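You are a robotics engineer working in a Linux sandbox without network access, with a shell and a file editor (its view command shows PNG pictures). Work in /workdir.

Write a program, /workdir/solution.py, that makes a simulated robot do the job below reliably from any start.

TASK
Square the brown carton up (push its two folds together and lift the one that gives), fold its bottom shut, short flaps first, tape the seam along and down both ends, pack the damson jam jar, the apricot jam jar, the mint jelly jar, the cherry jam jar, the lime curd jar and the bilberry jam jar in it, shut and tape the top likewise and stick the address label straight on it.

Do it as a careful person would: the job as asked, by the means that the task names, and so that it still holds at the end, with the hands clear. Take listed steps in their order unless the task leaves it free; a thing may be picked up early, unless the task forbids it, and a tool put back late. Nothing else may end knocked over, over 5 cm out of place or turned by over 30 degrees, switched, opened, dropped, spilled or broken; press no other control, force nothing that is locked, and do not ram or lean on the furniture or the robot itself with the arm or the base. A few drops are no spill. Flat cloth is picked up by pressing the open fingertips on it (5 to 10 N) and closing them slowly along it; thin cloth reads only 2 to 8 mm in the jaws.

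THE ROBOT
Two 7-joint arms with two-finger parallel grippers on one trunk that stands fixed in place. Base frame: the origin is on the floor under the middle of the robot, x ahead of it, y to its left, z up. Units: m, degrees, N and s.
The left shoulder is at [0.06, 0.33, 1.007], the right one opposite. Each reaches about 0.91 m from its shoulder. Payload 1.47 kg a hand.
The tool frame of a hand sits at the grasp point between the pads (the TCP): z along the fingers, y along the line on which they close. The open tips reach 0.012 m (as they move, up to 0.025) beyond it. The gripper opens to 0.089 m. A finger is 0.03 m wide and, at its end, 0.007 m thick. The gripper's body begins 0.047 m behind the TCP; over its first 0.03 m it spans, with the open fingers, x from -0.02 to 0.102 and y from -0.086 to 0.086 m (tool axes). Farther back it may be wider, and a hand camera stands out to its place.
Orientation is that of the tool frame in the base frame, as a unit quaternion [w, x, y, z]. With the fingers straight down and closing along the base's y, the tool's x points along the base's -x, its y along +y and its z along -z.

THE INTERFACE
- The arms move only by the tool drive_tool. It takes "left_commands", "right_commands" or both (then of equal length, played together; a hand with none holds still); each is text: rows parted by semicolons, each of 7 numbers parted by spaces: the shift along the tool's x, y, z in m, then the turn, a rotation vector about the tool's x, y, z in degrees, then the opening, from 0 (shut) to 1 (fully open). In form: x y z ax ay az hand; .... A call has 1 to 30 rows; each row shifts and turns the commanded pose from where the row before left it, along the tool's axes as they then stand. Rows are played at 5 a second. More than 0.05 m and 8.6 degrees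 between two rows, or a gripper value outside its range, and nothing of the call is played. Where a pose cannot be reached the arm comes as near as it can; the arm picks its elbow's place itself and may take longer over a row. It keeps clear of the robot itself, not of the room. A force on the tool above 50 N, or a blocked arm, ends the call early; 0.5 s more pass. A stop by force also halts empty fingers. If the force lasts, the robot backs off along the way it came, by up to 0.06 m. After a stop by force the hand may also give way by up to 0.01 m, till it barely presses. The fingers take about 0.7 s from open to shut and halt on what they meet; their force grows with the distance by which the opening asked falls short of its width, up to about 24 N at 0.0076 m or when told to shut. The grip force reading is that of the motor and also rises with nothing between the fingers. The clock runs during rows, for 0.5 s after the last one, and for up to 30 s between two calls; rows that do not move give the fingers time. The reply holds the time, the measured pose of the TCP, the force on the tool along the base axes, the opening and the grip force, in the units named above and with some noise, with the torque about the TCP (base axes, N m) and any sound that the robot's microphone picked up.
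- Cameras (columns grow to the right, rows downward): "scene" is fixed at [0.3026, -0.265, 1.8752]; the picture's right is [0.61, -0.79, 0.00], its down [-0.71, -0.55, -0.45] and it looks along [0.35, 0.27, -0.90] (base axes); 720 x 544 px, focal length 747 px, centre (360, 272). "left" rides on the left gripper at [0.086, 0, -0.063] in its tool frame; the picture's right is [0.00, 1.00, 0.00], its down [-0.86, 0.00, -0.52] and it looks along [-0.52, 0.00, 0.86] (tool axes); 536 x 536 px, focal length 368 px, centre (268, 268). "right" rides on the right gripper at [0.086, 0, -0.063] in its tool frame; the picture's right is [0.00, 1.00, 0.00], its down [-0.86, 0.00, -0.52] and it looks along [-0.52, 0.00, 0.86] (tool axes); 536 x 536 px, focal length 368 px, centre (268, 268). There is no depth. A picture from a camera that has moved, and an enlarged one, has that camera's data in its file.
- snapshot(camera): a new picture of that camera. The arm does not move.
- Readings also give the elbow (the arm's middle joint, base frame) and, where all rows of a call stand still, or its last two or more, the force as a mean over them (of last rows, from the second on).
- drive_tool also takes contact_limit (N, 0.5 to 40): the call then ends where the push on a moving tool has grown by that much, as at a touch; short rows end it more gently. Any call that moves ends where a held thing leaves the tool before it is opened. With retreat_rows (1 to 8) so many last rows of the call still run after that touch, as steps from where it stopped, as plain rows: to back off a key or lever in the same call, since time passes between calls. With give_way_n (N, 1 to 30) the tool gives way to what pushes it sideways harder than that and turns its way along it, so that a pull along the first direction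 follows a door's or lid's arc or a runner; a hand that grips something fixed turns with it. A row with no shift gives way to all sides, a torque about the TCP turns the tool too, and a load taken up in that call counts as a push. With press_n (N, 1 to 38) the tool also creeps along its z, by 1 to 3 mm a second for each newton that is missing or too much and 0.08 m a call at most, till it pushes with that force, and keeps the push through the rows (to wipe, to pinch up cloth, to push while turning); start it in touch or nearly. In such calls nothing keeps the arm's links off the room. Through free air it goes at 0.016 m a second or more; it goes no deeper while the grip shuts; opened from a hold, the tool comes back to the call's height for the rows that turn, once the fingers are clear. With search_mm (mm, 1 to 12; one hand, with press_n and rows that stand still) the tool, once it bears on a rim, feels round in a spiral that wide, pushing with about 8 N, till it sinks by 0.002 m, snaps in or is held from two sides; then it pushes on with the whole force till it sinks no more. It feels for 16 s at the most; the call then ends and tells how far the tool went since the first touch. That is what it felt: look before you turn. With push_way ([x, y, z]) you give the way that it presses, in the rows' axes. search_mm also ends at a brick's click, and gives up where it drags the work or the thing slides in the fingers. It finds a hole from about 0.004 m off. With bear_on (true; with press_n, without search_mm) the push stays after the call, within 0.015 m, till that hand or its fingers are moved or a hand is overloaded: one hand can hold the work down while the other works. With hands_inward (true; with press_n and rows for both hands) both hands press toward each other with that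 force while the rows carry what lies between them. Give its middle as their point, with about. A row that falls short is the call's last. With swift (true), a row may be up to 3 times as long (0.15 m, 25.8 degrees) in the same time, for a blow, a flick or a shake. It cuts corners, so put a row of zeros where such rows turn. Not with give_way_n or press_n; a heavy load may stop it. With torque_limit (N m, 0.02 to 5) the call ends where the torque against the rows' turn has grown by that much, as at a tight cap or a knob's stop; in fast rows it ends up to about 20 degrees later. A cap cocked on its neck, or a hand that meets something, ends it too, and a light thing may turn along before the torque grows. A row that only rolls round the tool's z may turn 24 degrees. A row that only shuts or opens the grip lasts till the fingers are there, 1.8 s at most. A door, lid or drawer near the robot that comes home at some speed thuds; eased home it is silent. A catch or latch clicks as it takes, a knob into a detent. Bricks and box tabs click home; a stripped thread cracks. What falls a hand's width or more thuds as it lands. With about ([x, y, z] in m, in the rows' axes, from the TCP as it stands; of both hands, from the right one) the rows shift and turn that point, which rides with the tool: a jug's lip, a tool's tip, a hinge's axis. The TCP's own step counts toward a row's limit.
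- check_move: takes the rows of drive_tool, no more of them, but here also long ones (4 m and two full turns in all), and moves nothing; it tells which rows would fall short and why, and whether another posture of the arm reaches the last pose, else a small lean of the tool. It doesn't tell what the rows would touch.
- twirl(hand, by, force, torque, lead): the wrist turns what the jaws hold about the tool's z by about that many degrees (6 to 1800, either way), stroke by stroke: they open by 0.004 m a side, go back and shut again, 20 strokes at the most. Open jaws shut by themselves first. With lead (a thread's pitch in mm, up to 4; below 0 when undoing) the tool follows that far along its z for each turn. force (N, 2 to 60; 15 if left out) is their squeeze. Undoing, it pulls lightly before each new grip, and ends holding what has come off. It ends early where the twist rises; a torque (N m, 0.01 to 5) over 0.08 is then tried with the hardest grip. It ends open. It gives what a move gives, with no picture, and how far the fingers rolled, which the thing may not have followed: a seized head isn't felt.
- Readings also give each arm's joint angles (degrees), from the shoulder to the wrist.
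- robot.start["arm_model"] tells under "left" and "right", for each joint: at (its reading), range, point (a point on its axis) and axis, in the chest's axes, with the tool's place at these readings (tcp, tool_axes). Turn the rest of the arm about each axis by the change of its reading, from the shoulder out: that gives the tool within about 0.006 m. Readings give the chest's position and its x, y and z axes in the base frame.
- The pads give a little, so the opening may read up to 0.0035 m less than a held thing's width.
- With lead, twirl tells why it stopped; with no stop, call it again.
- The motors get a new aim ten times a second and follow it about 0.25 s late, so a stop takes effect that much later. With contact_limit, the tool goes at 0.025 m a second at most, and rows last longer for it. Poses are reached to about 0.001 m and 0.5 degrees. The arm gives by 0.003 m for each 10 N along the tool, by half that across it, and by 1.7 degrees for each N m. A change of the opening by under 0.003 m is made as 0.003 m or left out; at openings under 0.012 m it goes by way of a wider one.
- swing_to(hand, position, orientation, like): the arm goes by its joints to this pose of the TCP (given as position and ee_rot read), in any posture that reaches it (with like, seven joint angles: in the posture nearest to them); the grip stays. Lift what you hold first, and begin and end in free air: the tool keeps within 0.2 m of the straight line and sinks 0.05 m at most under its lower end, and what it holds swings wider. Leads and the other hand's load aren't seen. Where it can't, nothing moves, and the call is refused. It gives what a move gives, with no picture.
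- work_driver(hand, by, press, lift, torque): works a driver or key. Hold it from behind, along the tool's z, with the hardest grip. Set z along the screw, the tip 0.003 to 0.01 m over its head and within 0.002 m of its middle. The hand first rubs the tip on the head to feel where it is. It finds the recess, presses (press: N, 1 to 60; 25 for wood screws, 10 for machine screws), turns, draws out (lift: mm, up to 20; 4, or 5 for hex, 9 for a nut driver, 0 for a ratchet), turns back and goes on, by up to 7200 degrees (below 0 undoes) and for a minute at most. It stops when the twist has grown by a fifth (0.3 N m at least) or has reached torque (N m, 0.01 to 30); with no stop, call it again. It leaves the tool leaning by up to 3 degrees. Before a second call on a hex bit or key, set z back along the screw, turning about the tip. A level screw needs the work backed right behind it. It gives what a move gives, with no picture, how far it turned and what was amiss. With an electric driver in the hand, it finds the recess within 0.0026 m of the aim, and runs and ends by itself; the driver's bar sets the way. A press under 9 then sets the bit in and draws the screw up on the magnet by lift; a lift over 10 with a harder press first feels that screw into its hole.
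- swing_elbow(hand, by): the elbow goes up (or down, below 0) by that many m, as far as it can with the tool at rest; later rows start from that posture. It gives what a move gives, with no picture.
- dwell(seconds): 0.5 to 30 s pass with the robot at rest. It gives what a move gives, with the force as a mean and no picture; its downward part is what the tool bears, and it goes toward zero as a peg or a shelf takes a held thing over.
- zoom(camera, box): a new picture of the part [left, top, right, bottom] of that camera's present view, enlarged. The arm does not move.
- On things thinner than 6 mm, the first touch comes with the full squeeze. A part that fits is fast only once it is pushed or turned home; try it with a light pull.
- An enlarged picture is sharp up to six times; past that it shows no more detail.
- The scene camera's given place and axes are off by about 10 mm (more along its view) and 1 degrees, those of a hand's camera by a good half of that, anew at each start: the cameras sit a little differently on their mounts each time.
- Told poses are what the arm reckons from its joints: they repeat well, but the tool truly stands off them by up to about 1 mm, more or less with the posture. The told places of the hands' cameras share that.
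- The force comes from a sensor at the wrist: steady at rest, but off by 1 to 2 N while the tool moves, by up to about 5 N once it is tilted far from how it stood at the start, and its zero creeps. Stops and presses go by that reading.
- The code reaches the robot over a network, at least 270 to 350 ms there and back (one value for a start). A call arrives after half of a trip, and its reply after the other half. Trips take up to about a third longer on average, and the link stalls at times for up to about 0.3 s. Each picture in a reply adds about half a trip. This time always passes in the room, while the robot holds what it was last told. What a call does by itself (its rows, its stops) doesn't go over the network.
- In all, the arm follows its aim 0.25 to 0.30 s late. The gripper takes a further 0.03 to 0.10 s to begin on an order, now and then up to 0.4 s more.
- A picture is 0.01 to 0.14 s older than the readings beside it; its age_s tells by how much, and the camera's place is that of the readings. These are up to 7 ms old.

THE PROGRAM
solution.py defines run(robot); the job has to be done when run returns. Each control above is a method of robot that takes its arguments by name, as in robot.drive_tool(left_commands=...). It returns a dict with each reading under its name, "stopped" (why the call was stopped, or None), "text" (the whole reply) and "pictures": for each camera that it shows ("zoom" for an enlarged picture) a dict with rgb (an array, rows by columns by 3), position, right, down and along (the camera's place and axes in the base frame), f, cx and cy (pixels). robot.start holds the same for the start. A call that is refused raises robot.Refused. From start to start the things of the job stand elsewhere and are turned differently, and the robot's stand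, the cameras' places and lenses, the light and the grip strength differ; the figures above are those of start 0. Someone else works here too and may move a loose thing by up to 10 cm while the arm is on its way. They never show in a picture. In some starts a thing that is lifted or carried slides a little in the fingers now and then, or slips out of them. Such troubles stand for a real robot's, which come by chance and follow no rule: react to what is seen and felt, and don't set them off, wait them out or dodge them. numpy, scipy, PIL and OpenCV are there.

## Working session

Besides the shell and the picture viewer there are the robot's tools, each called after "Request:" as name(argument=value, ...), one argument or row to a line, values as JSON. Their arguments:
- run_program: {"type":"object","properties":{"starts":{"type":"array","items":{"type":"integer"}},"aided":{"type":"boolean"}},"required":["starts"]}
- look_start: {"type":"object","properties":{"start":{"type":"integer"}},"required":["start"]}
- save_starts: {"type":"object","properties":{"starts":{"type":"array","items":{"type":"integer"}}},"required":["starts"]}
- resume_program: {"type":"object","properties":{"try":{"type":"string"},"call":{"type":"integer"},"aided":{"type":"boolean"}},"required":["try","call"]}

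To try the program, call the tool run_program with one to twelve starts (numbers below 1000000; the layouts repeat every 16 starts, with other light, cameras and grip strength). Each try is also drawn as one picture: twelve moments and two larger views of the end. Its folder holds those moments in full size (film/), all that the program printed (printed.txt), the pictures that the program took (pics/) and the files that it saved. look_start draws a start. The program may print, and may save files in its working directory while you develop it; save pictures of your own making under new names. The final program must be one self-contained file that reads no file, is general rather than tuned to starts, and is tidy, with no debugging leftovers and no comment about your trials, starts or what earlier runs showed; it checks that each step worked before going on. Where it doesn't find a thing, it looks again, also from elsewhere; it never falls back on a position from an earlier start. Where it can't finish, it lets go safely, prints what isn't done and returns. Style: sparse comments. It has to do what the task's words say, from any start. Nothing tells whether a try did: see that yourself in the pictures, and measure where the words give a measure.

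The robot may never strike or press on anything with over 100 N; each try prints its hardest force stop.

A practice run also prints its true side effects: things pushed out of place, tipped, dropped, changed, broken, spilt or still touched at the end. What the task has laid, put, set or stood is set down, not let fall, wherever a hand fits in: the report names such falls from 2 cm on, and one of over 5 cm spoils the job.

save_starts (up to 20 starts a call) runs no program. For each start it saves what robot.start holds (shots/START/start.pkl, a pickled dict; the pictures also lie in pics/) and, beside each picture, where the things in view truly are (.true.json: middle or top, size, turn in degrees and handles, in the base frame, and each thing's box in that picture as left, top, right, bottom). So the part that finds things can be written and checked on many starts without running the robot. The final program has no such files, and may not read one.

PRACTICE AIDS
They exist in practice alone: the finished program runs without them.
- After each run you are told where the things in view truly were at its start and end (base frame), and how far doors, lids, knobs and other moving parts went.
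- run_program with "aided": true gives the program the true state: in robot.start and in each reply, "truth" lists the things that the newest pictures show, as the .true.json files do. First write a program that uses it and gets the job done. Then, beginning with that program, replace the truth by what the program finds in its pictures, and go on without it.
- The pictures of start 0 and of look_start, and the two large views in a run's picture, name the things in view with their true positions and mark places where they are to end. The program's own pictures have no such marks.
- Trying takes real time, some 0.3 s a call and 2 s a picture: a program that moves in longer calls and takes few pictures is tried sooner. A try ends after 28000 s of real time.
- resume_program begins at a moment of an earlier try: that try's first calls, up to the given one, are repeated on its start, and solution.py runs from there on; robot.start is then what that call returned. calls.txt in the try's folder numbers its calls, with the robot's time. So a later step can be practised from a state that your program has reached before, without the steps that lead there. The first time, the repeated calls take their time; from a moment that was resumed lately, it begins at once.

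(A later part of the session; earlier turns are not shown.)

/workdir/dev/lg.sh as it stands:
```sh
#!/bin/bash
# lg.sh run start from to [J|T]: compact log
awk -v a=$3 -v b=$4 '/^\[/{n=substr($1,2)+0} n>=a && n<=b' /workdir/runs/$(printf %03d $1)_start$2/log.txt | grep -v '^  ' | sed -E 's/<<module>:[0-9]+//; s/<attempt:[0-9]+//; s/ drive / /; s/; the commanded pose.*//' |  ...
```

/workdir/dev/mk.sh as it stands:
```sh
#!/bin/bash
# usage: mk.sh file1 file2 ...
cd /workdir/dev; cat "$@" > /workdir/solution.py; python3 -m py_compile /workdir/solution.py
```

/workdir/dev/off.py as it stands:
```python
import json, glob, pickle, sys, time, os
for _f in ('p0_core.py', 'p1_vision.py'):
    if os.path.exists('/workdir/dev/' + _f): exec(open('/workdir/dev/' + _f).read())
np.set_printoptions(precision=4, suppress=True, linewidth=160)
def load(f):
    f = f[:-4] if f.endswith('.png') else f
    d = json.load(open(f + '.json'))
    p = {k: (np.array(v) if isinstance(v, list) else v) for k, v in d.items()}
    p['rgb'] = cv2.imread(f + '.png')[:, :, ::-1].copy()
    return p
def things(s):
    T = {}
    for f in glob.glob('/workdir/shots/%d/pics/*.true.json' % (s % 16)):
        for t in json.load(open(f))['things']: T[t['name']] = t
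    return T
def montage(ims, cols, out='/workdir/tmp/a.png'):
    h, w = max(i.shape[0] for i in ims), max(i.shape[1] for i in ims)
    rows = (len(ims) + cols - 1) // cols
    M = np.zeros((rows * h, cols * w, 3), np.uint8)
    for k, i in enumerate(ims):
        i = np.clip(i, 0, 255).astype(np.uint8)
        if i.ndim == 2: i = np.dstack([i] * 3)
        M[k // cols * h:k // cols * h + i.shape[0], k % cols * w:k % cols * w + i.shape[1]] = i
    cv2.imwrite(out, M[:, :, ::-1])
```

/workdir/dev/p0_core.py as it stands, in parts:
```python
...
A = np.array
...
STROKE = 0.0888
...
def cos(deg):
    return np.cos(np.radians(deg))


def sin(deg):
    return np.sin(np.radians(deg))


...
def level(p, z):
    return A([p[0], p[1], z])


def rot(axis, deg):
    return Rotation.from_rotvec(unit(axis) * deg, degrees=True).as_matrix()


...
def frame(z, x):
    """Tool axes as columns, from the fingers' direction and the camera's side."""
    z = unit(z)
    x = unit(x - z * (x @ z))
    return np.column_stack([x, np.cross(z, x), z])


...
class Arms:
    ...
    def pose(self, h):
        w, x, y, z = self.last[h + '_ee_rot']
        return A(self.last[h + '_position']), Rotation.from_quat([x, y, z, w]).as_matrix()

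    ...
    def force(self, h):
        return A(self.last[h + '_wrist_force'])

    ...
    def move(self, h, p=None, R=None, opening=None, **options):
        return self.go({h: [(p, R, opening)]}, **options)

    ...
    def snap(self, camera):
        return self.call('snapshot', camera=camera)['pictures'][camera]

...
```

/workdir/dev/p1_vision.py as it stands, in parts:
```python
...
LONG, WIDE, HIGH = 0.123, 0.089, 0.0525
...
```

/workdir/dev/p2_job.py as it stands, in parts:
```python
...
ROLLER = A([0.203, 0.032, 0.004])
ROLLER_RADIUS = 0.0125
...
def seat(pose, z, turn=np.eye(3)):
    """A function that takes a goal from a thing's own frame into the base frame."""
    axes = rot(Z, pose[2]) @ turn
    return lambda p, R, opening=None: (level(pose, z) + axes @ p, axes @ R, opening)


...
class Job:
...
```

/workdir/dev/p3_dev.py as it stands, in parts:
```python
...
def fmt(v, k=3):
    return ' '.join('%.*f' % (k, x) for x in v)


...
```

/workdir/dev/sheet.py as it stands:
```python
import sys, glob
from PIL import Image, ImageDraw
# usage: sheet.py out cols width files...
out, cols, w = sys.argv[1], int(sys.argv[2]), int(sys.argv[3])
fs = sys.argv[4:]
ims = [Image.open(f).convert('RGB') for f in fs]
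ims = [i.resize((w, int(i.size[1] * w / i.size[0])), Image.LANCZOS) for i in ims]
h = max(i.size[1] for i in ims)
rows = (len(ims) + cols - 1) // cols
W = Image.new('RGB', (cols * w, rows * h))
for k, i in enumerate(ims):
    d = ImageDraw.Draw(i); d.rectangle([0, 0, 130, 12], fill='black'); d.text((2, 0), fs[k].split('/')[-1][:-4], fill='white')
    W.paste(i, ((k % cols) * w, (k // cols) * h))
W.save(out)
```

View /workdir/runs/044_start52/film.png

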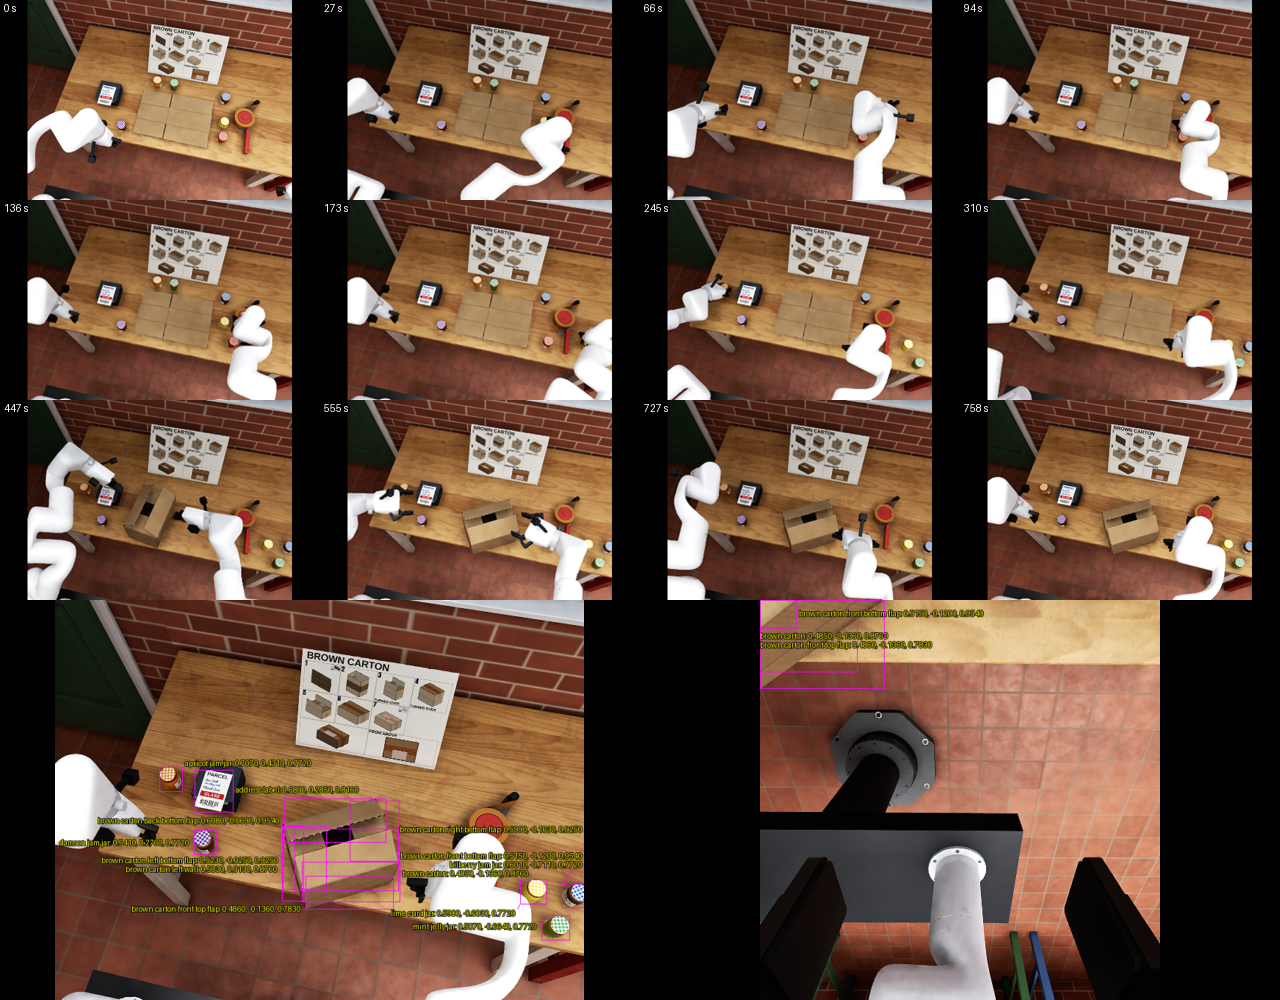

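```bash
cd /workdir; grep -m3 -i grip runs/044_start52/calls.txt | cut -c1-300; sed -n 201p runs/044_start52/calls.txt | cut -c1-300; for r in 043_start32 043_start34 043_start35 044_start49 044_start53 044_start55 044_start56 044_start54; do echo == $r; grep -E 'take_gun:12(28|29|30|31|37|40)<|lift:[0-9]+<take_gun' runs/$r/log.txt | grep -v snaps | grep -oE 'T\([^)]*\)' | tr '\n' ' '; echo; grep -B1 -E 'heard:.*snap' runs/$r/log.txt | sed -E 's/.*\| R/R/; s/ J\([^)]*\)//' | cut -c1-120; done; dev/lg.sh 44 55 318 331 J | cut -c1-250
```

```text
201 472.3 s drive_tool
== 043_start32
T(-0.08 0.38 0.04) T(-0.07 0.29 0.02) T(-0.12 0.35 0.02) T(-0.13 0.32 0.02) 
R 0.353 0.059 1.045 F(1.1 -1.0 -3.4) T(-0.06 0.40 0.26) o=22.4 
R 0.402 0.051 1.075 F(-2.6 -0.7 -0.8) T(-0.06 0.71 0.25) o=22.4 heard: snap
--
R 0.718 -0.017 0.997 F(6.3 -2.5 -3.2) T(-0.38 -0.73 0.20) o=23.5 
R 0.716 -0.017 1.018 F(5.9 -2.3 -2.9) T(-0.42 -0.72 0.14) o=24.1 heard: snap, rip
--
R 0.293 0.094 0.927 F(-2.2 0.4 -2.7) T(0.04 0.82 0.32) o=22.1 heard: rip
R 0.294 0.093 0.901 F(-2.5 0.4 -2.4) T(0.04 0.82 0.33) o=22.4 heard: rip, snap, rip
R 0.346 0.080 0.960 F(1.7 -1.0 -3.1) T(-0.09 0.36 0.30) o=22.4 
R 0.394 0.069 0.990 F(-2.8 -0.3 -0.4) T(-0.07 0.74 0.18) o=22.4 heard: snap
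== 043_start34
T(-0.15 0.41 0.00) T(-0.18 0.33 0.00) T(-0.13 0.43 0.01) T(-0.14 0.42 0.00) 
R 0.310 0.065 1.044 F(-2.0 -1.4 -5.1) T(0.20 0.30 -0.25) o=22.1 
R 0.359 0.055 1.072 F(-4.0 -0.7 -5.9) T(0.33 0.57 -0.20) o=22.1 heard: snap
--
R 0.686 -0.030 0.995 F(3.1 -2.8 -5.2) T(-0.06 -0.91 -0.26) o=22.1 
R 0.686 -0.030 1.016 F(3.4 -2.9 -6.0) T(-0.15 -0.94 -0.27) o=22.3 heard: snap, rip
--
R 0.255 0.092 0.927 F(-6.2 -0.4 -4.7) T(0.35 0.74 -0.22) o=22.1 heard: rip
R 0.255 0.091 0.901 F(-5.8 -0.4 -4.6) T(0.31 0.73 -0.21) o=22.1 heard: rip, snap, rip
R 0.307 0.077 0.961 F(-1.9 -1.5 -5.4) T(0.25 0.28 -0.22) o=22.1 
R 0.354 0.065 0.989 F(-4.9 -0.3 -3.5) T(0.29 0.49 -0.30) o=22.1 heard: snap
== 043_start35
T(-0.05 0.37 0.01) T(-0.03 0.38 0.02) T(-0.08 0.40 0.01) T(-0.12 0.46 0.01) 
R 0.306 0.059 1.046 F(0.0 -0.1 -4.2) T(0.07 0.25 0.01) o=21.9 
R 0.355 0.051 1.075 F(-3.2 0.8 -2.5) T(0.21 0.48 0.08) o=21.9 heard: snap
--
R 0.254 0.092 0.903 F(-3.9 1.6 -3.9) T(0.20 0.68 0.00) o=21.9 heard: rip
R 0.305 0.077 0.962 F(0.2 0.2 -4.1) T(0.06 0.22 0.01) o=21.9 heard: snap, rip, snap, rip
R 0.337 0.067 1.002 F(0.2 0.3 -4.2) T(0.05 0.14 0.02) o=21.9 stopped in row 4 (left hand): the held thing left the tool;
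R 0.427 -0.180 1.123 F(0.1 0.2 -4.2) T(0.05 0.14 0.01) o=21.9 heard: snap
== 044_start49
T(0.03 -0.03 0.00) T(-0.03 0.32 -0.01) T(-0.12 0.37 0.00) T(-0.07 0.00 -0.01) T(-0.11 0.29 -0.02) T(-0.15 0.36 -0.01) 
R 0.310 0.064 1.045 F(-0.4 0.8 -6.4) T(0.40 0.26 -0.16) o=22.1 
R 0.359 0.054 1.074 F(-3.5 1.3 -5.2) T(0.47 0.49 -0.16) o=22.1 heard: snap
--
R 0.687 -0.029 0.996 F(4.3 -0.8 -6.7) T(0.09 -0.89 -0.21) o=22.4 heard: rip
R 0.685 -0.029 1.018 F(4.8 0.0 -7.0) T(0.04 -0.99 -0.26) o=22.4 heard: snap, rip
--
R 0.254 0.092 0.929 F(-4.9 2.3 -5.9) T(0.52 0.72 -0.19) o=22.1 heard: rip
R 0.254 0.091 0.904 F(-5.2 2.6 -6.2) T(0.55 0.75 -0.24) o=22.1 heard: rip, snap, rip
R 0.306 0.077 0.962 F(-0.4 1.3 -6.4) T(0.40 0.24 -0.16) o=22.1 
R 0.354 0.065 0.991 F(-4.7 2.0 -4.1) T(0.45 0.63 -0.28) o=22.1 heard: snap
== 044_start53
T(0.01 0.05 0.02) T(-0.05 0.37 0.01) T(-0.11 0.37 0.00) T(0.00 -0.03 0.01) T(-0.05 0.35 -0.01) T(-0.07 0.24 0.00) 
R 0.309 0.054 1.045 F(-0.1 -0.3 -4.1) T(0.04 0.29 0.01) o=21.9 
R 0.358 0.046 1.073 F(-2.5 -0.5 -3.8) T(-0.03 0.63 -0.04) o=21.9 heard: snap
--
R 0.255 0.081 0.926 F(-4.3 0.8 -3.4) T(0.14 0.69 -0.04) o=21.9 heard: rip
R 0.255 0.081 0.900 F(-4.5 0.9 -3.0) T(0.10 0.75 0.01) o=21.9 heard: rip, snap, rip
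R 0.307 0.068 0.959 F(-0.2 -0.5 -3.3) T(-0.05 0.31 0.00) o=21.9 
R 0.355 0.056 0.988 F(-3.0 0.3 -3.3) T(0.13 0.66 -0.03) o=21.9 heard: snap
== 044_start55
T(0.02 -0.03 0.01) T(0.06 0.29 -0.01) T(0.07 0.27 0.01) T(0.16 -0.12 -0.02) T(0.08 0.24 -0.01) T(0.09 0.30 -0.01) 
R 0.312 0.064 1.044 F(-1.0 -1.7 -5.1) T(0.16 0.28 -0.10) o=22.1 
R 0.361 0.054 1.074 F(-4.3 -0.9 -3.0) T(0.34 0.51 0.01) o=22.1 heard: snap
--
R 0.685 -0.036 0.998 F(3.9 -3.3 -5.0) T(-0.07 -0.91 -0.11) o=22.1 heard: rip
R 0.684 -0.036 1.020 F(4.3 -3.6 -4.9) T(-0.19 -1.02 -0.14) o=22.3 heard: snap, rip
--
R 0.257 0.094 0.905 F(-4.1 -0.9 -5.1) T(0.36 0.68 -0.08) o=22.1 heard: rip
R 0.309 0.079 0.963 F(-2.0 -1.6 -5.2) T(0.31 0.43 -0.10) o=22.1 heard: snap, rip
R 0.432 -0.179 1.123 F(-0.6 -2.0 -5.1) T(0.20 0.20 -0.04) o=22.1 heard: snap
== 044_start56
T(-0.06 0.01 -0.01) T(-0.13 0.42 -0.01) T(-0.18 0.36 -0.01) T(-0.11 0.01 0.01) T(-0.15 0.42 -0.01) T(-0.17 0.45 0.00) 
R 0.318 0.059 1.043 F(0.5 -5.3 -3.7) T(-0.10 0.25 0.36) o=22.0 
R 0.366 0.050 1.073 F(-2.8 -4.6 -1.9) T(0.11 0.46 0.45) o=22.0 heard: snap
--
R 0.688 -0.024 0.997 F(6.1 -6.5 -3.2) T(-0.42 -0.95 0.39) o=22.4 
R 0.688 -0.025 1.019 F(6.5 -6.5 -4.2) T(-0.47 -0.97 0.42) o=22.4 heard: snap, rip
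--
R 0.257 0.090 0.928 F(-3.8 -3.1 -3.0) T(0.01 0.80 0.44) o=22.0 heard: rip
R 0.257 0.090 0.903 F(-3.3 -3.6 -2.8) T(-0.04 0.75 0.46) o=22.0 heard: rip, snap, rip
R 0.310 0.077 0.960 F(-0.5 -4.5 -3.8) T(-0.01 0.47 0.44) o=22.0 
R 0.357 0.065 0.991 F(-3.7 -3.8 -1.3) T(-0.04 0.75 0.35) o=22.0 heard: snap
== 044_start54
T(0.06 0.02 0.02) T(0.06 0.42 0.00) T(0.00 0.41 0.01) T(0.07 0.03 0.01) T(0.06 0.38 0.01) T(0.05 0.43 0.01) T(0.09 0.11 0.01) T(0.01 0.43 0.01) T(0.04 0.48 0.00) T(0.07 0.09 0.00) T(0.06 0.49 0.00) T(0.02 0.50 0.00) T(0.08 0.12 0.00) T(0.05 0.50 0.00) T(0.03 0.43 0.00) 
[154 t=393] drive let_go:1369<attempt:1384 | L 0.594 0.052 1.059 F(0.1 0.1 0.7) T(0.04 0.01 0.03) o=58.1 
R 0.566 -0.451 0.863 F(0.5 -0.6 -4.0) T(0.01 0.42 0.00) o=21.8 heard: snap
[318 t=819] snaps look_down:831<stick_label:1318 left Bb=90 Bt=90 Bw=88 Lt=90 Rt=90 Rw=92 in [0.552, 0.011, 0.748] yaw 165.0 tilt 90
VISION find_label [ 0.631  0.385 -0.074  1.173]
[319 t=824] travel:963<stick_label:1334 | L 0.524 0.377 0.849 F(-2.0 0.5 -1.1) o=52.9 J(-102 -62 104 161 -11 -49 152) 
[320 t=826] stick_label:1335 | L 0.576 0.376 0.839 F(-1.9 0.3 -1.0) o=52.9 J(-109 -63 108 151 -11 -45 152) 
[321 t=828] stick_label:1336 | L 0.575 0.376 0.839 F(-1.6 0.3 -0.7) o=0.5 J(-109 -63 108 151 -11 -45 152) 
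[322 t=833] stick_label:1337 | L 0.505 0.376 1.010 F(-1.9 0.5 -0.7) o=0.5 J(-56 -41 45 163 -40 -16 142) 
[323 t=836] travel:963<stick_label:1341 | L 0.532 0.048 0.961 F(-1.4 0.9 -0.8) o=0.5 J(-55 -48 88 140 -19 0 155) 
[324 t=841] stick_label:1342 | L 0.492 0.059 0.872 F(-1.4 0.8 -0.6) o=0.5 J(-55 -59 99 148 -12 -9 164) 
[325 t=845] travel:963<stick_label:1345 | R 0.582 -0.065 0.910 F(-0.3 -1.0 -0.4) o=0.0 J(16 17 7 109 20 43 25) 
[326 t=847] stick_label:1346 | R 0.581 0.037 0.870 F(-1.4 -0.1 4.3) o=0.0 J(25 29 8 100 16 37 36) 
[327 t=849] stick_label:1347 | L 0.492 0.059 0.872 F(-1.7 0.6 -0.8) o=12.0 J(-55 -59 99 148 -12 -9 163) 
[328 t=851] stick_label:1350 | L 0.468 0.067 0.887 F(-1.6 1.1 -1.0) o=12.0 J(-47 -57 94 152 -11 -7 162) 
[329 t=853] stick_label:1351 | L 0.443 0.149 0.941 F(-1.4 1.3 -1.1) o=12.0 J(-31 -52 72 167 -12 -8 149) stops so far: 1 stopped in row 5 (left hand): the arm was blocked (arm near the robot's body)
SNAG ("stopped in row 5 (left hand): the arm was blocked (arm near the robot's body)
[330 t=855] let_go:1368 | L 0.443 0.148 0.941 F(-1.9 0.6 -0.6) o=24.8 J(-31 -52 72 167 -12 -8 149) | R 0.581 0.037 0.871 F(-1.2 -0.5 2.3) o=13.1 J(25 28 8 101 16 37 36) stops so far: 1
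[331 t=857] let_go:1369 | L 0.409 0.143 1.041 F(-1.0 0.9 -1.3) o=24.8 J(-4 -57 44 164 -15 16 138) | R 0.577 0.022 0.986 F(-0.3 -0.6 -0.9) o=12.9 J(24 19 8 95 14 53 39) stops so far: 1
```

```bash
cd /workdir; for r in 043_start32 044_start53; do grep -E 'CARTON (shut|open)' runs/$r/log.txt | cut -c1-60; ls runs/$r/pics/*.png | tail -22 | sed 's/.*\///' | tr '\n' ' '; done; dev/lg.sh 43 32 300 335 | grep -E 'roll|tape:' | cut -c1-140
```

```text
CARTON open 106 2 height 0.876 expected 0.572 0.030 -90.000 
CARTON shut 169 2 height 0.876 expected 0.605 0.018 -10.148 
CARTON open 180 2 height 0.7925 expected 0.597 0.010 -15.000
CARTON shut 328 2 height 0.7925 expected 0.595 0.020 -14.656
244_left.png 248_left.png 259_left.png 262_left.png 273_left.png 276_right.png 287_right.png 290_right.png 301_right.png 304_right.png 315_right.png 320_left.png 322_left.png 323_right.png 333_left.png 334_right.png 338_right.png 381_left.png 382_right.png 385_left.png 404_left.png 406_scene.png CARTON open 99 2 height 0.876 expected 0.530 0.030 -90.000 t
CARTON shut 159 2 height 0.876 expected 0.561 0.016 -10.312 
CARTON open 170 2 height 0.7925 expected 0.555 0.010 -15.000
CARTON shut 315 2 height 0.7925 expected 0.555 0.011 -13.862
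232_left.png 236_left.png 246_left.png 250_left.png 261_left.png 264_right.png 274_right.png 278_right.png 289_right.png 292_right.png 303_right.png 309_left.png 311_left.png 312_right.png 322_left.png 323_right.png 329_right.png 366_left.png 367_right.png 370_left.png 389_left.png 391_scene.png [300 t=798] roll:1252<tape:1265 | L 0.527 0.036 0.873 F(0.3 1.2 11.1) o=35.6 | R 0.720 -0.018 0.996 F(6.4 -2.0 -3.2) o=23.2 
[301 t=799] roll:1252<tape:1265 | L 0.527 0.036 0.873 F(0.2 1.3 11.1) o=35.6 | R 0.718 -0.017 0.997 F(6.3 -2.5 -3.2) o=23.5 
[302 t=801] roll:1252<tape:1267 | L 0.527 0.036 0.873 F(0.4 1.2 11.1) o=35.6 | R 0.716 -0.017 1.018 F(5.9 -2.3 -2.9) o=24.1 heard: snap, rip
[303 t=804] roll:1252<tape:1270 | L 0.527 0.036 0.873 F(0.3 1.2 11.1) o=35.6 | R 0.695 -0.011 1.061 F(6.3 -2.2 0.4) o=26.0 heard: rip
[304 t=807] roll:1252<tape:1271 | L 0.526 0.036 0.873 F(1.0 0.9 10.3) o=35.3 | R 0.635 0.007 1.065 F(3.0 -1.3 7.2) o=22.1 heard: rip
[305 t=812] tape:1272 | L 0.655 0.170 0.933 F(0.4 0.2 0.4) o=44.0 | R 0.635 0.008 1.065 F(2.5 -1.1 6.7) o=22.1 
[306 t=818] roll:1252<tape:1274 | R 0.471 0.049 1.039 F(1.7 -1.1 4.0) o=22.4 heard: rip, rip, rip
[307 t=823] roll:1252<tape:1275 | R 0.337 0.083 0.987 F(1.1 -0.9 3.9) o=22.7 heard: rip, rip, rip
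[308 t=826] tape:1276 | L 0.617 0.024 0.872 F(-1.6 1.1 9.4) o=44.5 
[309 t=829] tape:1278 | L 0.617 0.024 0.872 F(-1.4 1.1 9.3) o=44.5 | R 0.280 0.097 0.942 F(1.6 -0.8 -3.1) o=22.1 
[310 t=830] roll:1252<tape:1281 | L 0.617 0.024 0.872 F(-1.6 1.2 9.5) o=44.5 | R 0.283 0.096 0.944 F(1.8 -1.2 -3.2) o=22.1 
[311 t=832] roll:1252<tape:1281 | L 0.617 0.024 0.872 F(-1.6 1.2 9.7) o=44.5 | R 0.286 0.095 0.944 F(1.9 -0.8 -3.1) o=22.1 
[312 t=834] roll:1252<tape:1281 | L 0.617 0.024 0.872 F(-1.5 1.3 9.7) o=44.5 | R 0.289 0.095 0.944 F(1.6 -1.0 -3.1) o=22.1 
[313 t=835] roll:1252<tape:1281 | L 0.617 0.024 0.872 F(-1.5 1.1 9.4) o=44.5 | R 0.292 0.094 0.944 F(-0.3 -0.4 -2.9) o=22.1 
[314 t=837] roll:1252<tape:1281 | L 0.617 0.024 0.872 F(-1.3 1.1 9.5) o=44.5 | R 0.293 0.094 0.944 F(-2.0 -0.1 -2.9) o=22.1 
[315 t=839] roll:1252<tape:1283 | L 0.617 0.024 0.872 F(-1.2 1.0 9.4) o=44.5 | R 0.293 0.094 0.927 F(-2.2 0.4 -2.7) o=22.1 heard: rip
[316 t=841] roll:1252<tape:1284 | L 0.617 0.024 0.872 F(-1.4 1.1 9.6) o=44.5 | R 0.294 0.093 0.901 F(-2.5 0.4 -2.4) o=22.4 heard: rip, snap,
[317 t=843] tape:1287 | L 0.617 0.024 0.872 F(-1.5 1.3 9.6) o=44.5 | R 0.346 0.080 0.960 F(1.7 -1.0 -3.1) o=22.4 
[318 t=845] tape:1287 | L 0.617 0.024 0.872 F(-1.1 0.8 9.3) o=44.5 | R 0.394 0.069 0.990 F(-2.8 -0.3 -0.4) o=22.4 heard: snap
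[319 t=848] tape:1293 | L 0.617 0.125 0.993 F(0.3 0.6 0.8) o=44.0 | R 0.470 -0.174 1.123 F(1.6 -1.2 -2.9) o=22.1 
[324 t=861] put:1001<tape:1295 | R 0.620 -0.401 0.874 F(-0.2 0.2 0.2) o=45.6 
[325 t=866] rest:250<tape:1296 | L 0.420 0.330 1.120 F(0.0 0.1 0.9) o=88.8 | R 0.418 -0.330 1.120 F(-0.2 -0.1 0.4) o=88.8 
```

```bash
cd /workdir; python3 - <<'E'
import cv2,numpy as np
exec(open('/workdir/dev/off.py').read())
ims=[]
for d,ns in (('043_start32',(381,382)),('044_start53',(366,367))):
  for n in ns:
    f=glob.glob('/workdir/runs/%s/pics/%03d_*.png'%(d,n))[0]
    im=load(f)['rgb']; ims.append(cv2.resize(im[120:420,100:440],None,fx=1.8,fy=1.8,interpolation=cv2.INTER_CUBIC))
montage(ims,2)
E
```

```text
(no output)
```

View /workdir/tmp/a.png

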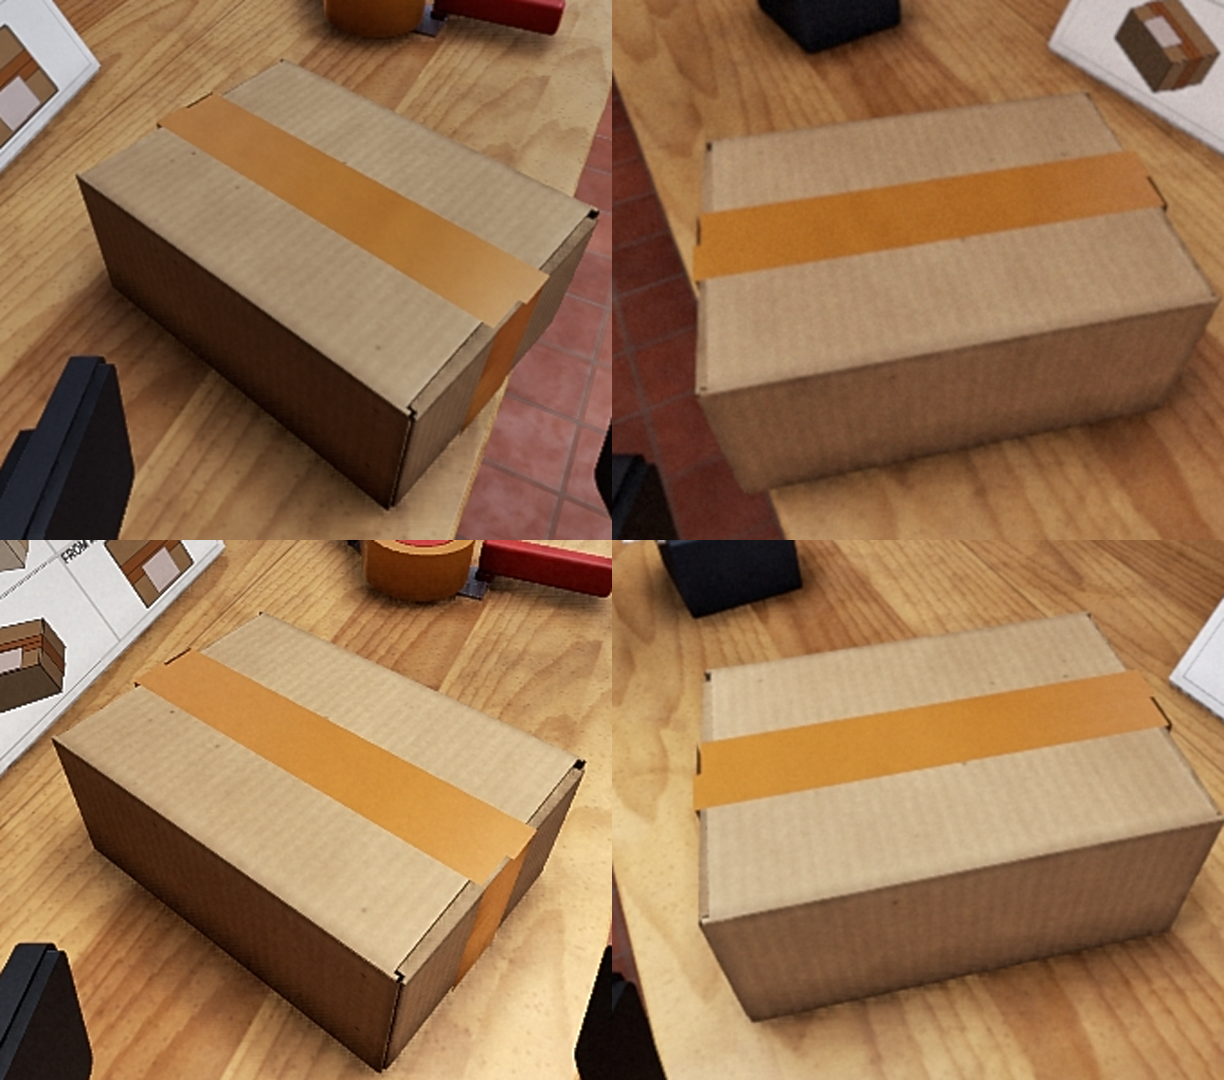

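```bash
cd /workdir; ls pics runs/00[1-4]*/pics | head -60 | tr '\n' ' '; grep -l zoom runs/*/calls.txt | head
```

```text
pics:  runs/002_start1/pics: 000_left.json 000_left.png 000_right.json 000_right.png 000_scene.json 000_scene.png  runs/003_start0/pics: 000_left.json 000_left.png 000_right.json 000_right.png 000_scene.json 000_scene.png 001_zoom.json 001_zoom.png 002_zoom.json 002_zoom.png 003_zoom.json 003_zoom.png 004_zoom.json 004_zoom.png 005_zoom.json 005_zoom.png 006_zoom.json 006_zoom.png 007_zoom.json 007_zoom.png 008_zoom.json 008_zoom.png  runs/004_start12/pics: 000_left.json 000_left.png 000_right.json 000_right.png 000_scene.json 000_scene.png 002_right.json 002_right.png 004_right.json 004_right.png 006_zoom.json 006_zoom.png 008_zoom.json 008_zoom.png 011_zoom.json 011_zoom.png 014_zoom.json 014_zoom.png 016_right.json 016_right.png 017_scene.json 017_scene.png runs/003_start0/calls.txt
runs/004_start12/calls.txt
runs/005_start12/calls.txt
runs/007_start0/calls.txt
runs/013_start12/calls.txt
runs/014_start12/calls.txt
runs/021_start7/calls.txt
runs/024_start7/calls.txt
runs/025_start7/calls.txt
runs/029_start7/calls.txt
```

```bash
cd /workdir; python3 dev/sheet.py tmp/a.png 4 400 runs/003_start0/pics/00[1-8]_zoom.png
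```

```text
(no output)
```

View /workdir/tmp/a.png

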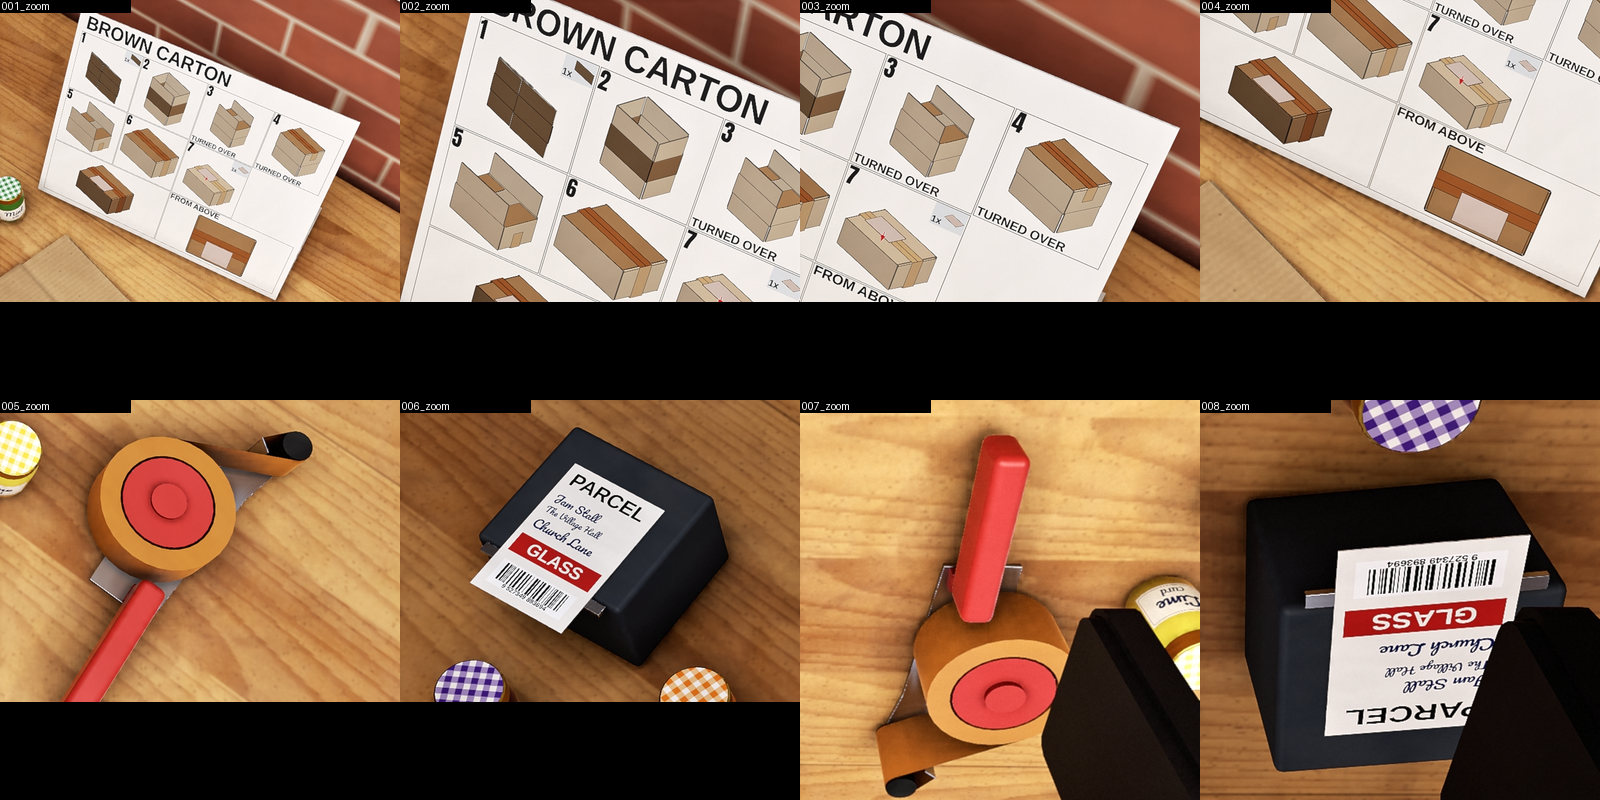

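```bash
cd /workdir/dev
cat > x2.py <<'E'


def run(robot):
    job = Job(robot); arms = job.arms
    d = pickle.load(open('/workdir/runs/044_start54/state_05.pkl', 'rb')); job.__dict__.update(d['job'])
    at = seat(job.carton, job.height); axes = rot(Z, job.carton[2])
    offset = np.zeros(3)
    def gun(u, z, facing, tilt, push, gap=0.0):
        normal = A([cos(facing), 0, sin(facing)])
        R = frame(Y, A([sin(tilt), 0, -cos(tilt)]))
        give = push * (0.00065 * normal + 0.00135 * (normal @ R[:, 1]) * R[:, 1])
        return at(A([u, 0, z]) + (ROLLER_RADIUS + gap) * normal - give + offset - R @ ROLLER, R)
    p, R = arms.pose('right')
    now = (p + R @ ROLLER - level(job.carton, job.height)) @ axes
    print('roller', now)
    offset[:] = now - [-LONG - ROLLER_RADIUS, 0, 0] - A([0.004, 0, 0]); offset[1] = 0
    print('offset', offset)
    # keep the commanded poses
    arms.aim['right'] = (p + axes @ [0.003, 0, 0], R, 0.006 / STROKE)
    arms.aim['left'] = (*arms.aim['left'][:2], 0.5)
    for z, tilt, gap in WAY:
        arms.heard.clear()
        arms.move('right', *gun(-LONG, z, 180, tilt, 0, gap), turn=5, step=0.008, hold=1)
        print(z, tilt, gap, arms.heard, fmt(arms.force('right') @ axes, 1))
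        if 'snap' in arms.heard: break
    arms.snap('left'); arms.snap('right')
WAY = [(0, 55, 0), (0, 45, 0), (0, 40, 0.001), (0, 35, 0.002), (0, 30, 0.003), (0, 26, 0.003), (0, 26, 0.006), (0, 26, 0.009), (0, 26, 0.012), (0, 26, 0.016), (0, 26, 0.02), (0, 26, 0.03)]
E
./mk.sh p0_core.py p1_vision.py p2_job.py p3_dev.py x2.py
```

```text
(no output)
```

Request:
resume_program(
  try="044_start54",
  call=149,
  aided=true,
)

```text
start 54: the program ran to its end; ended at 403 s after 14 calls; force stops 0; side effects: jam carton back bottom is still touched; parcel gun is still touched; picture: runs/045_start54/film.png
truly, at the start (base frame, m): brown carton middle [0.581, 0.021, 0.742], turned -62.0 degrees; damson jam jar middle [0.511, 0.301, 0.772], turned -16.0 degrees; brown carton inside top [0.541, 0.0, 0.828], turned -62.0 degrees; apricot jam jar middle [0.502, 0.209, 0.772], turned -145.0 degrees; mint jelly jar middle [0.692, 0.221, 0.772], turned 93.0 degrees; cherry jam jar middle [0.497, -0.3, 0.772], turned -4.0 degrees; lime curd jar middle [0.66, -0.29, 0.772], turned 46.0 degrees; bilberry jam jar middle [0.76, -0.3, 0.772], turned 103.0 degrees; address label middle [0.65, 0.34, 0.816], turned -78.0 degrees; brown carton back bottom flap middle [0.577, -0.173, 0.752], turned to 0.0 degrees (shut 90.0, open 0.0); red tape gun middle [0.628, -0.435, 0.769], turned 0.0 degrees; brown carton back wall middle [0.66, -0.13, 0.752], turned to 178.0 degrees (shut 90.0, open 0.0); brown carton back top flap middle [0.743, -0.086, 0.752], turned to 0.0 degrees (shut 90.0, open 0.0); brown carton left bottom flap middle [0.485, 0.01, 0.749], turned to 0.0 degrees (shut 90.0, open 0.0); brown carton left wall middle [0.564, 0.052, 0.749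], turned to 2.0 degrees (shut 90.0, open 0.0); brown carton front bottom flap middle [0.498, -0.023, 0.742], turned to 0.0 degrees (shut 90.0, open 0.0)
truly, at the end (base frame, m): brown carton middle [0.555, -0.07, 0.876], turned -11.0 degrees; damson jam jar middle [0.511, 0.301, 0.772], turned -16.0 degrees; brown carton inside top [0.572, 0.015, 0.921], turned -11.0 degrees; apricot jam jar middle [0.458, 0.392, 0.772], turned -91.0 degrees; mint jelly jar middle [0.692, 0.221, 0.772], turned 93.0 degrees; cherry jam jar middle [0.494, -0.324, 0.772], turned -8.0 degrees; lime curd jar middle [0.565, -0.563, 0.772], turned 18.0 degrees; bilberry jam jar middle [0.67, -0.575, 0.772], turned 119.0 degrees; address label middle [0.65, 0.34, 0.816], turned -78.0 degrees; brown carton back bottom flap middle [0.576, 0.059, 0.927], turned to 90.3 degrees (shut 90.0, open 0.0); brown carton front bottom flap middle [0.564, -0.027, 0.927], turned to 90.2 degrees (shut 90.0, open 0.0); brown carton right bottom flap middle [0.647, -0.001, 0.923], turned to 90.0 degrees (shut 90.0, open 0.0); red tape gun middle [0.384, 0.052, 1.027], turned -12.0 degrees; brown carton left bottom flap middle [0.493, 0.033, 0.923], turned to 90.0 degrees (shut 90.0, open 0.0); brown carton back wall middle [0.584, 0.102, 0.876], turned to 88.3 degrees (shut 90.0, open 0.0); brown carton right wall middle [0.689, -0.008, 0.876], turned to 91.7 degrees (shut 90.0, open 0.0)
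truly, parts that move: brown carton back bottom flap turns from 90 (shut) to 0 (open) degrees: 0 at the start, -33.8 to 90.3 on the way, 90.3 at the end; brown carton back wall turns from 90 (shut) to 0 (open) degrees: 178 at the start, 45 to 178 on the way, 88.3 at the end; brown carton back top flap turns from 90 (shut) to 0 (open) degrees: 0 at the start, -0.1 to 4.7 on the way, 0.4 at the end; brown carton left bottom flap turns from 90 (shut) to 0 (open) degrees: 0 at the start, -0.1 to 97.2 on the way, 90 at the end; brown carton left wall turns from 90 (shut) to 0 (open) degrees: 2 at the start, 2 to 135 on the way, 91.7 at the end; brown carton front bottom flap turns from 90 (shut) to 0 (open) degrees: 0 at the start, -33.9 to 90.3 on the way, 90.2 at the end; brown carton left top flap turns from 90 (shut) to 0 (open) degrees: 0 at the start, -0.1 to 0 on the way, -0.1 at the end; brown carton front top flap turns from 90 (shut) to 0 (open) degrees: 0 at the start, -1.2 to 3.5 on the way, 0.3 at the end
roller [-0.13388694  0.00067194  0.00312011]
offset [-0.00238694  0.          0.00312011]
0 55 0 [] 0.6 -0.6 -3.6
0 45 0 [] 0.6 -0.7 -3.4
0 40 0.001 [] 0.4 -0.9 -3.5
0 35 0.002 [] 0.1 -0.7 -3.1
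0 30 0.003 [] 0.3 -1.2 -3.6
0 26 0.003 [] 0.5 -1.1 -3.6
0 26 0.006 [] 0.4 -0.7 -3.6
0 26 0.009 [] 0.2 -1.3 -3.1
0 26 0.012 [] 0.2 -1.0 -3.3
0 26 0.016 [] 0.3 -1.2 -3.5
0 26 0.02 [] 0.2 -0.8 -3.2
0 26 0.03 [] 0.4 -0.9 -3.6
```

```bash
cd /workdir; ls runs/045_start54/pics runs/045_start54/film; python3 dev/sheet.py tmp/a.png 3 536 $(ls runs/045_start54/pics/*.png | tail -2) $(ls runs/045_start54/film/* | tail -1); cat runs/029_start7/printed.txt | tail -30 | cut -c1-200
```

```text
runs/045_start54/film:
00_0s.png
01_27s.png
02_49s.png
03_74s.png
04_92s.png
05_119s.png
06_143s.png
07_184s.png
08_223s.png
09_289s.png
10_341s.png
11_403s.png

runs/045_start54/pics:
200_left.json
200_left.png
201_right.json
201_right.png
[93 t=194] corner | L 0.501 0.025 0.957 e(1.5 -1.2 6.9) F(-1.2 0.8 14.2) o=36.0 | R 0.693 0.033 1.125 e(-0.0 -0.0 4.4) F(1.2 -3.2 0.9) o=22.1 heard: rip, rip, rip
      Bb=90 Bt=-0 Bw=88 Fb=90 Lb=90 Rb=90 root [0.578, -0.059, 0.876] yaw 4.0 tilt 90
[94 t=197] top | R 0.630 0.028 1.126 e(-0.7 -0.0 4.3) F(1.1 -3.1 1.5) o=22.1 heard: rip
RESUME stopped in row 3 (left hand): the held thing left the tool; the commanded pose is now the measured one | ['stopped in row 3 (left hand): the held thing left the tool; the commanded pose is now 
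      Bb=90 Bt=0 Bw=88 Fb=90 Lb=90 Rb=90 root [0.578, -0.058, 0.876] yaw 4.0 tilt 90
[98 t=211] top | R 0.347 0.009 1.070 e(-0.6 0.2 4.4) F(0.1 -3.5 -1.8) o=22.1
[99 t=213] hold | L 0.592 0.039 0.956 e(1.7 -0.8 6.8) F(-1.9 0.9 10.0) o=44.9 | R 0.347 0.009 1.070 e(-0.6 0.2 4.4) F(0.7 -3.9 -2.3) o=22.1
      Bb=90 Bt=-0 Bw=88 Fb=90 Lb=90 Rb=90 root [0.578, -0.058, 0.876] yaw 4.0 tilt 90
[100 t=218] corner | L 0.592 0.039 0.956 e(1.7 -0.8 6.8) F(-1.0 -0.3 10.2) o=44.4 | R 0.280 0.005 1.029 e(-3.5 0.7 5.3) F(-4.1 -3.5 0.5) o=22.1 heard: rip
      Bb=90 Bt=-0 Bw=88 Fb=90 Lb=90 Rb=90 root [0.578, -0.058, 0.876] yaw 4.0 tilt 90
[101 t=221] down | L 0.594 0.040 0.956 e(4.1 0.2 6.5) F(3.5 -0.3 8.0) o=44.9 | R 0.274 0.006 1.002 e(-6.0 2.1 7.8) F(-11.7 -4.0 7.3) o=24.8
      Bb=90 Bt=0 Bw=88 Fb=90 Lb=90 Rb=90 root [0.584, -0.057, 0.876] yaw 4.0 tilt 90
[102 t=223] down | L 0.594 0.040 0.956 e(4.1 0.0 6.5) F(2.4 -0.1 8.7) o=44.9 | R 0.279 0.004 0.974 e(-0.7 0.6 4.1) F(0.6 -3.3 -6.0) o=22.1
      Bb=90 Bt=0 Bw=88 Fb=90 Lb=90 Rb=90 root [0.586, -0.056, 0.876] yaw 4.0 tilt 90
SAVED down at call 102
[103 t=225] 55 | R 0.309 0.006 1.013 e(-0.6 -0.0 4.3) F(0.8 -3.1 -5.8) o=22.1
[0.24, 0.32, 0.08]
[104 t=226] 48 | R 0.326 0.006 1.028 e(-0.6 -0.5 4.1) F(0.8 -3.2 -5.9) o=22.1
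[0.24, 0.3, 0.03]
[105 t=228] 42 | R 0.341 0.008 1.039 e(-0.8 0.0 3.6) F(0.8 -3.4 -6.1) o=22.1
[0.27, 0.29, 0.07]
[106 t=229] 36 | R 0.357 0.009 1.049 e(-0.4 0.3 3.5) F(0.7 -3.4 -5.9) o=22.1
[0.26, 0.27, 0.03]
[107 t=231] 30 | R 0.373 0.011 1.057 e(-0.7 0.3 3.5) F(0.8 -3.2 -5.8) o=22.1 heard: snap
[0.23, 0.28, -0.02]
[109 t=233] 0.14 | R 0.366 0.010 1.057 e(-0.1 0.2 4.0) F(0.8 -3.3 -6.0) o=22.1
[110 t=234] 0.16 | R 0.346 0.008 1.057 e(-0.8 -0.3 3.8) F(0.6 -3.3 -6.0) o=22.1
[111 t=236] 0.19 | R 0.316 0.006 1.057 e(-0.5 0.1 3.6) F(0.4 -3.3 -6.0) o=22.1
SAVED cut at call 112
```

View /workdir/tmp/a.png

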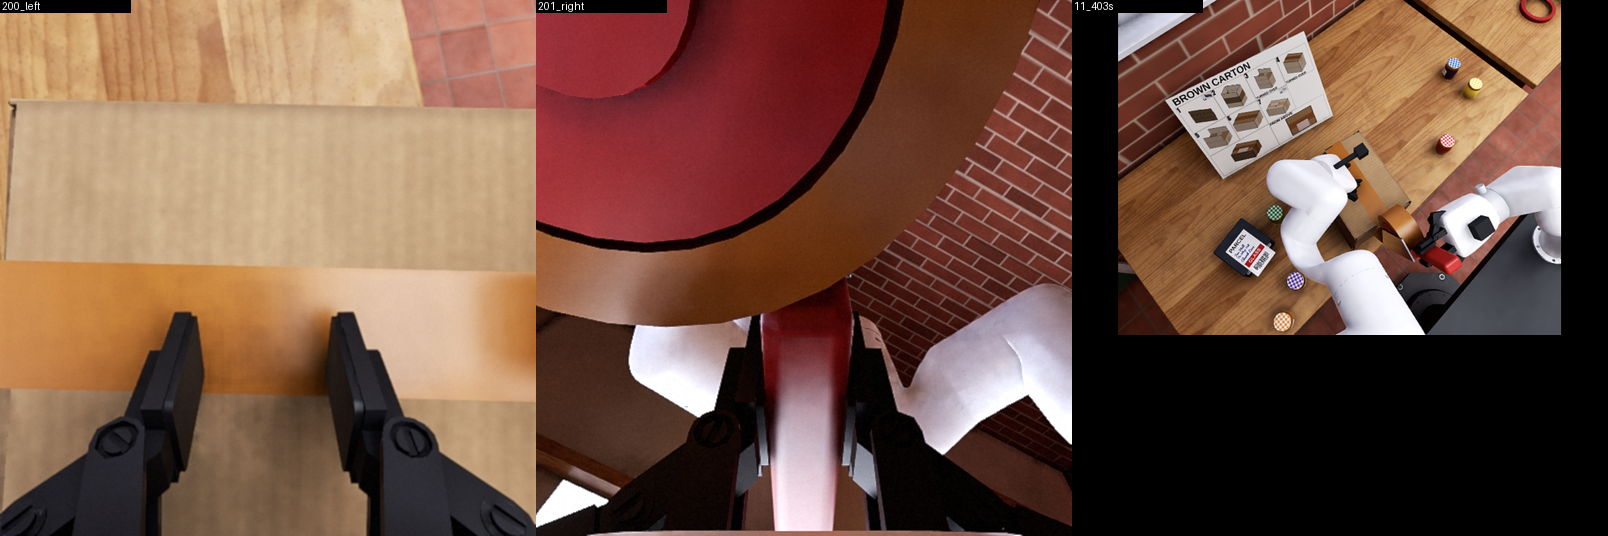

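```bash
cd /workdir/dev; sed -i 's/offset\[:\] = now.*/offset[:] = [0.001, 0, 0.003]/; s/^WAY = .*/WAY = [(0, 66, 0.002), (-0.012, 60, 0.003), (-0.012, 50, 0.003), (-0.012, 45, 0.003), (-0.012, 40, 0.003), (-0.012, 36, 0.003), (-0.012, 33, 0.003), (-0.012, 30, 0.003), (-0.012, 27, 0.003), (-0.012, 24, 0.003), (-0.012, 20, 0.003)]/; s/    arms.snap(.left.); arms.snap(.right.)//' x2.py; ./mk.sh p0_core.py p1_vision.py p2_job.py p3_dev.py x2.py
```

```text
(no output)
```

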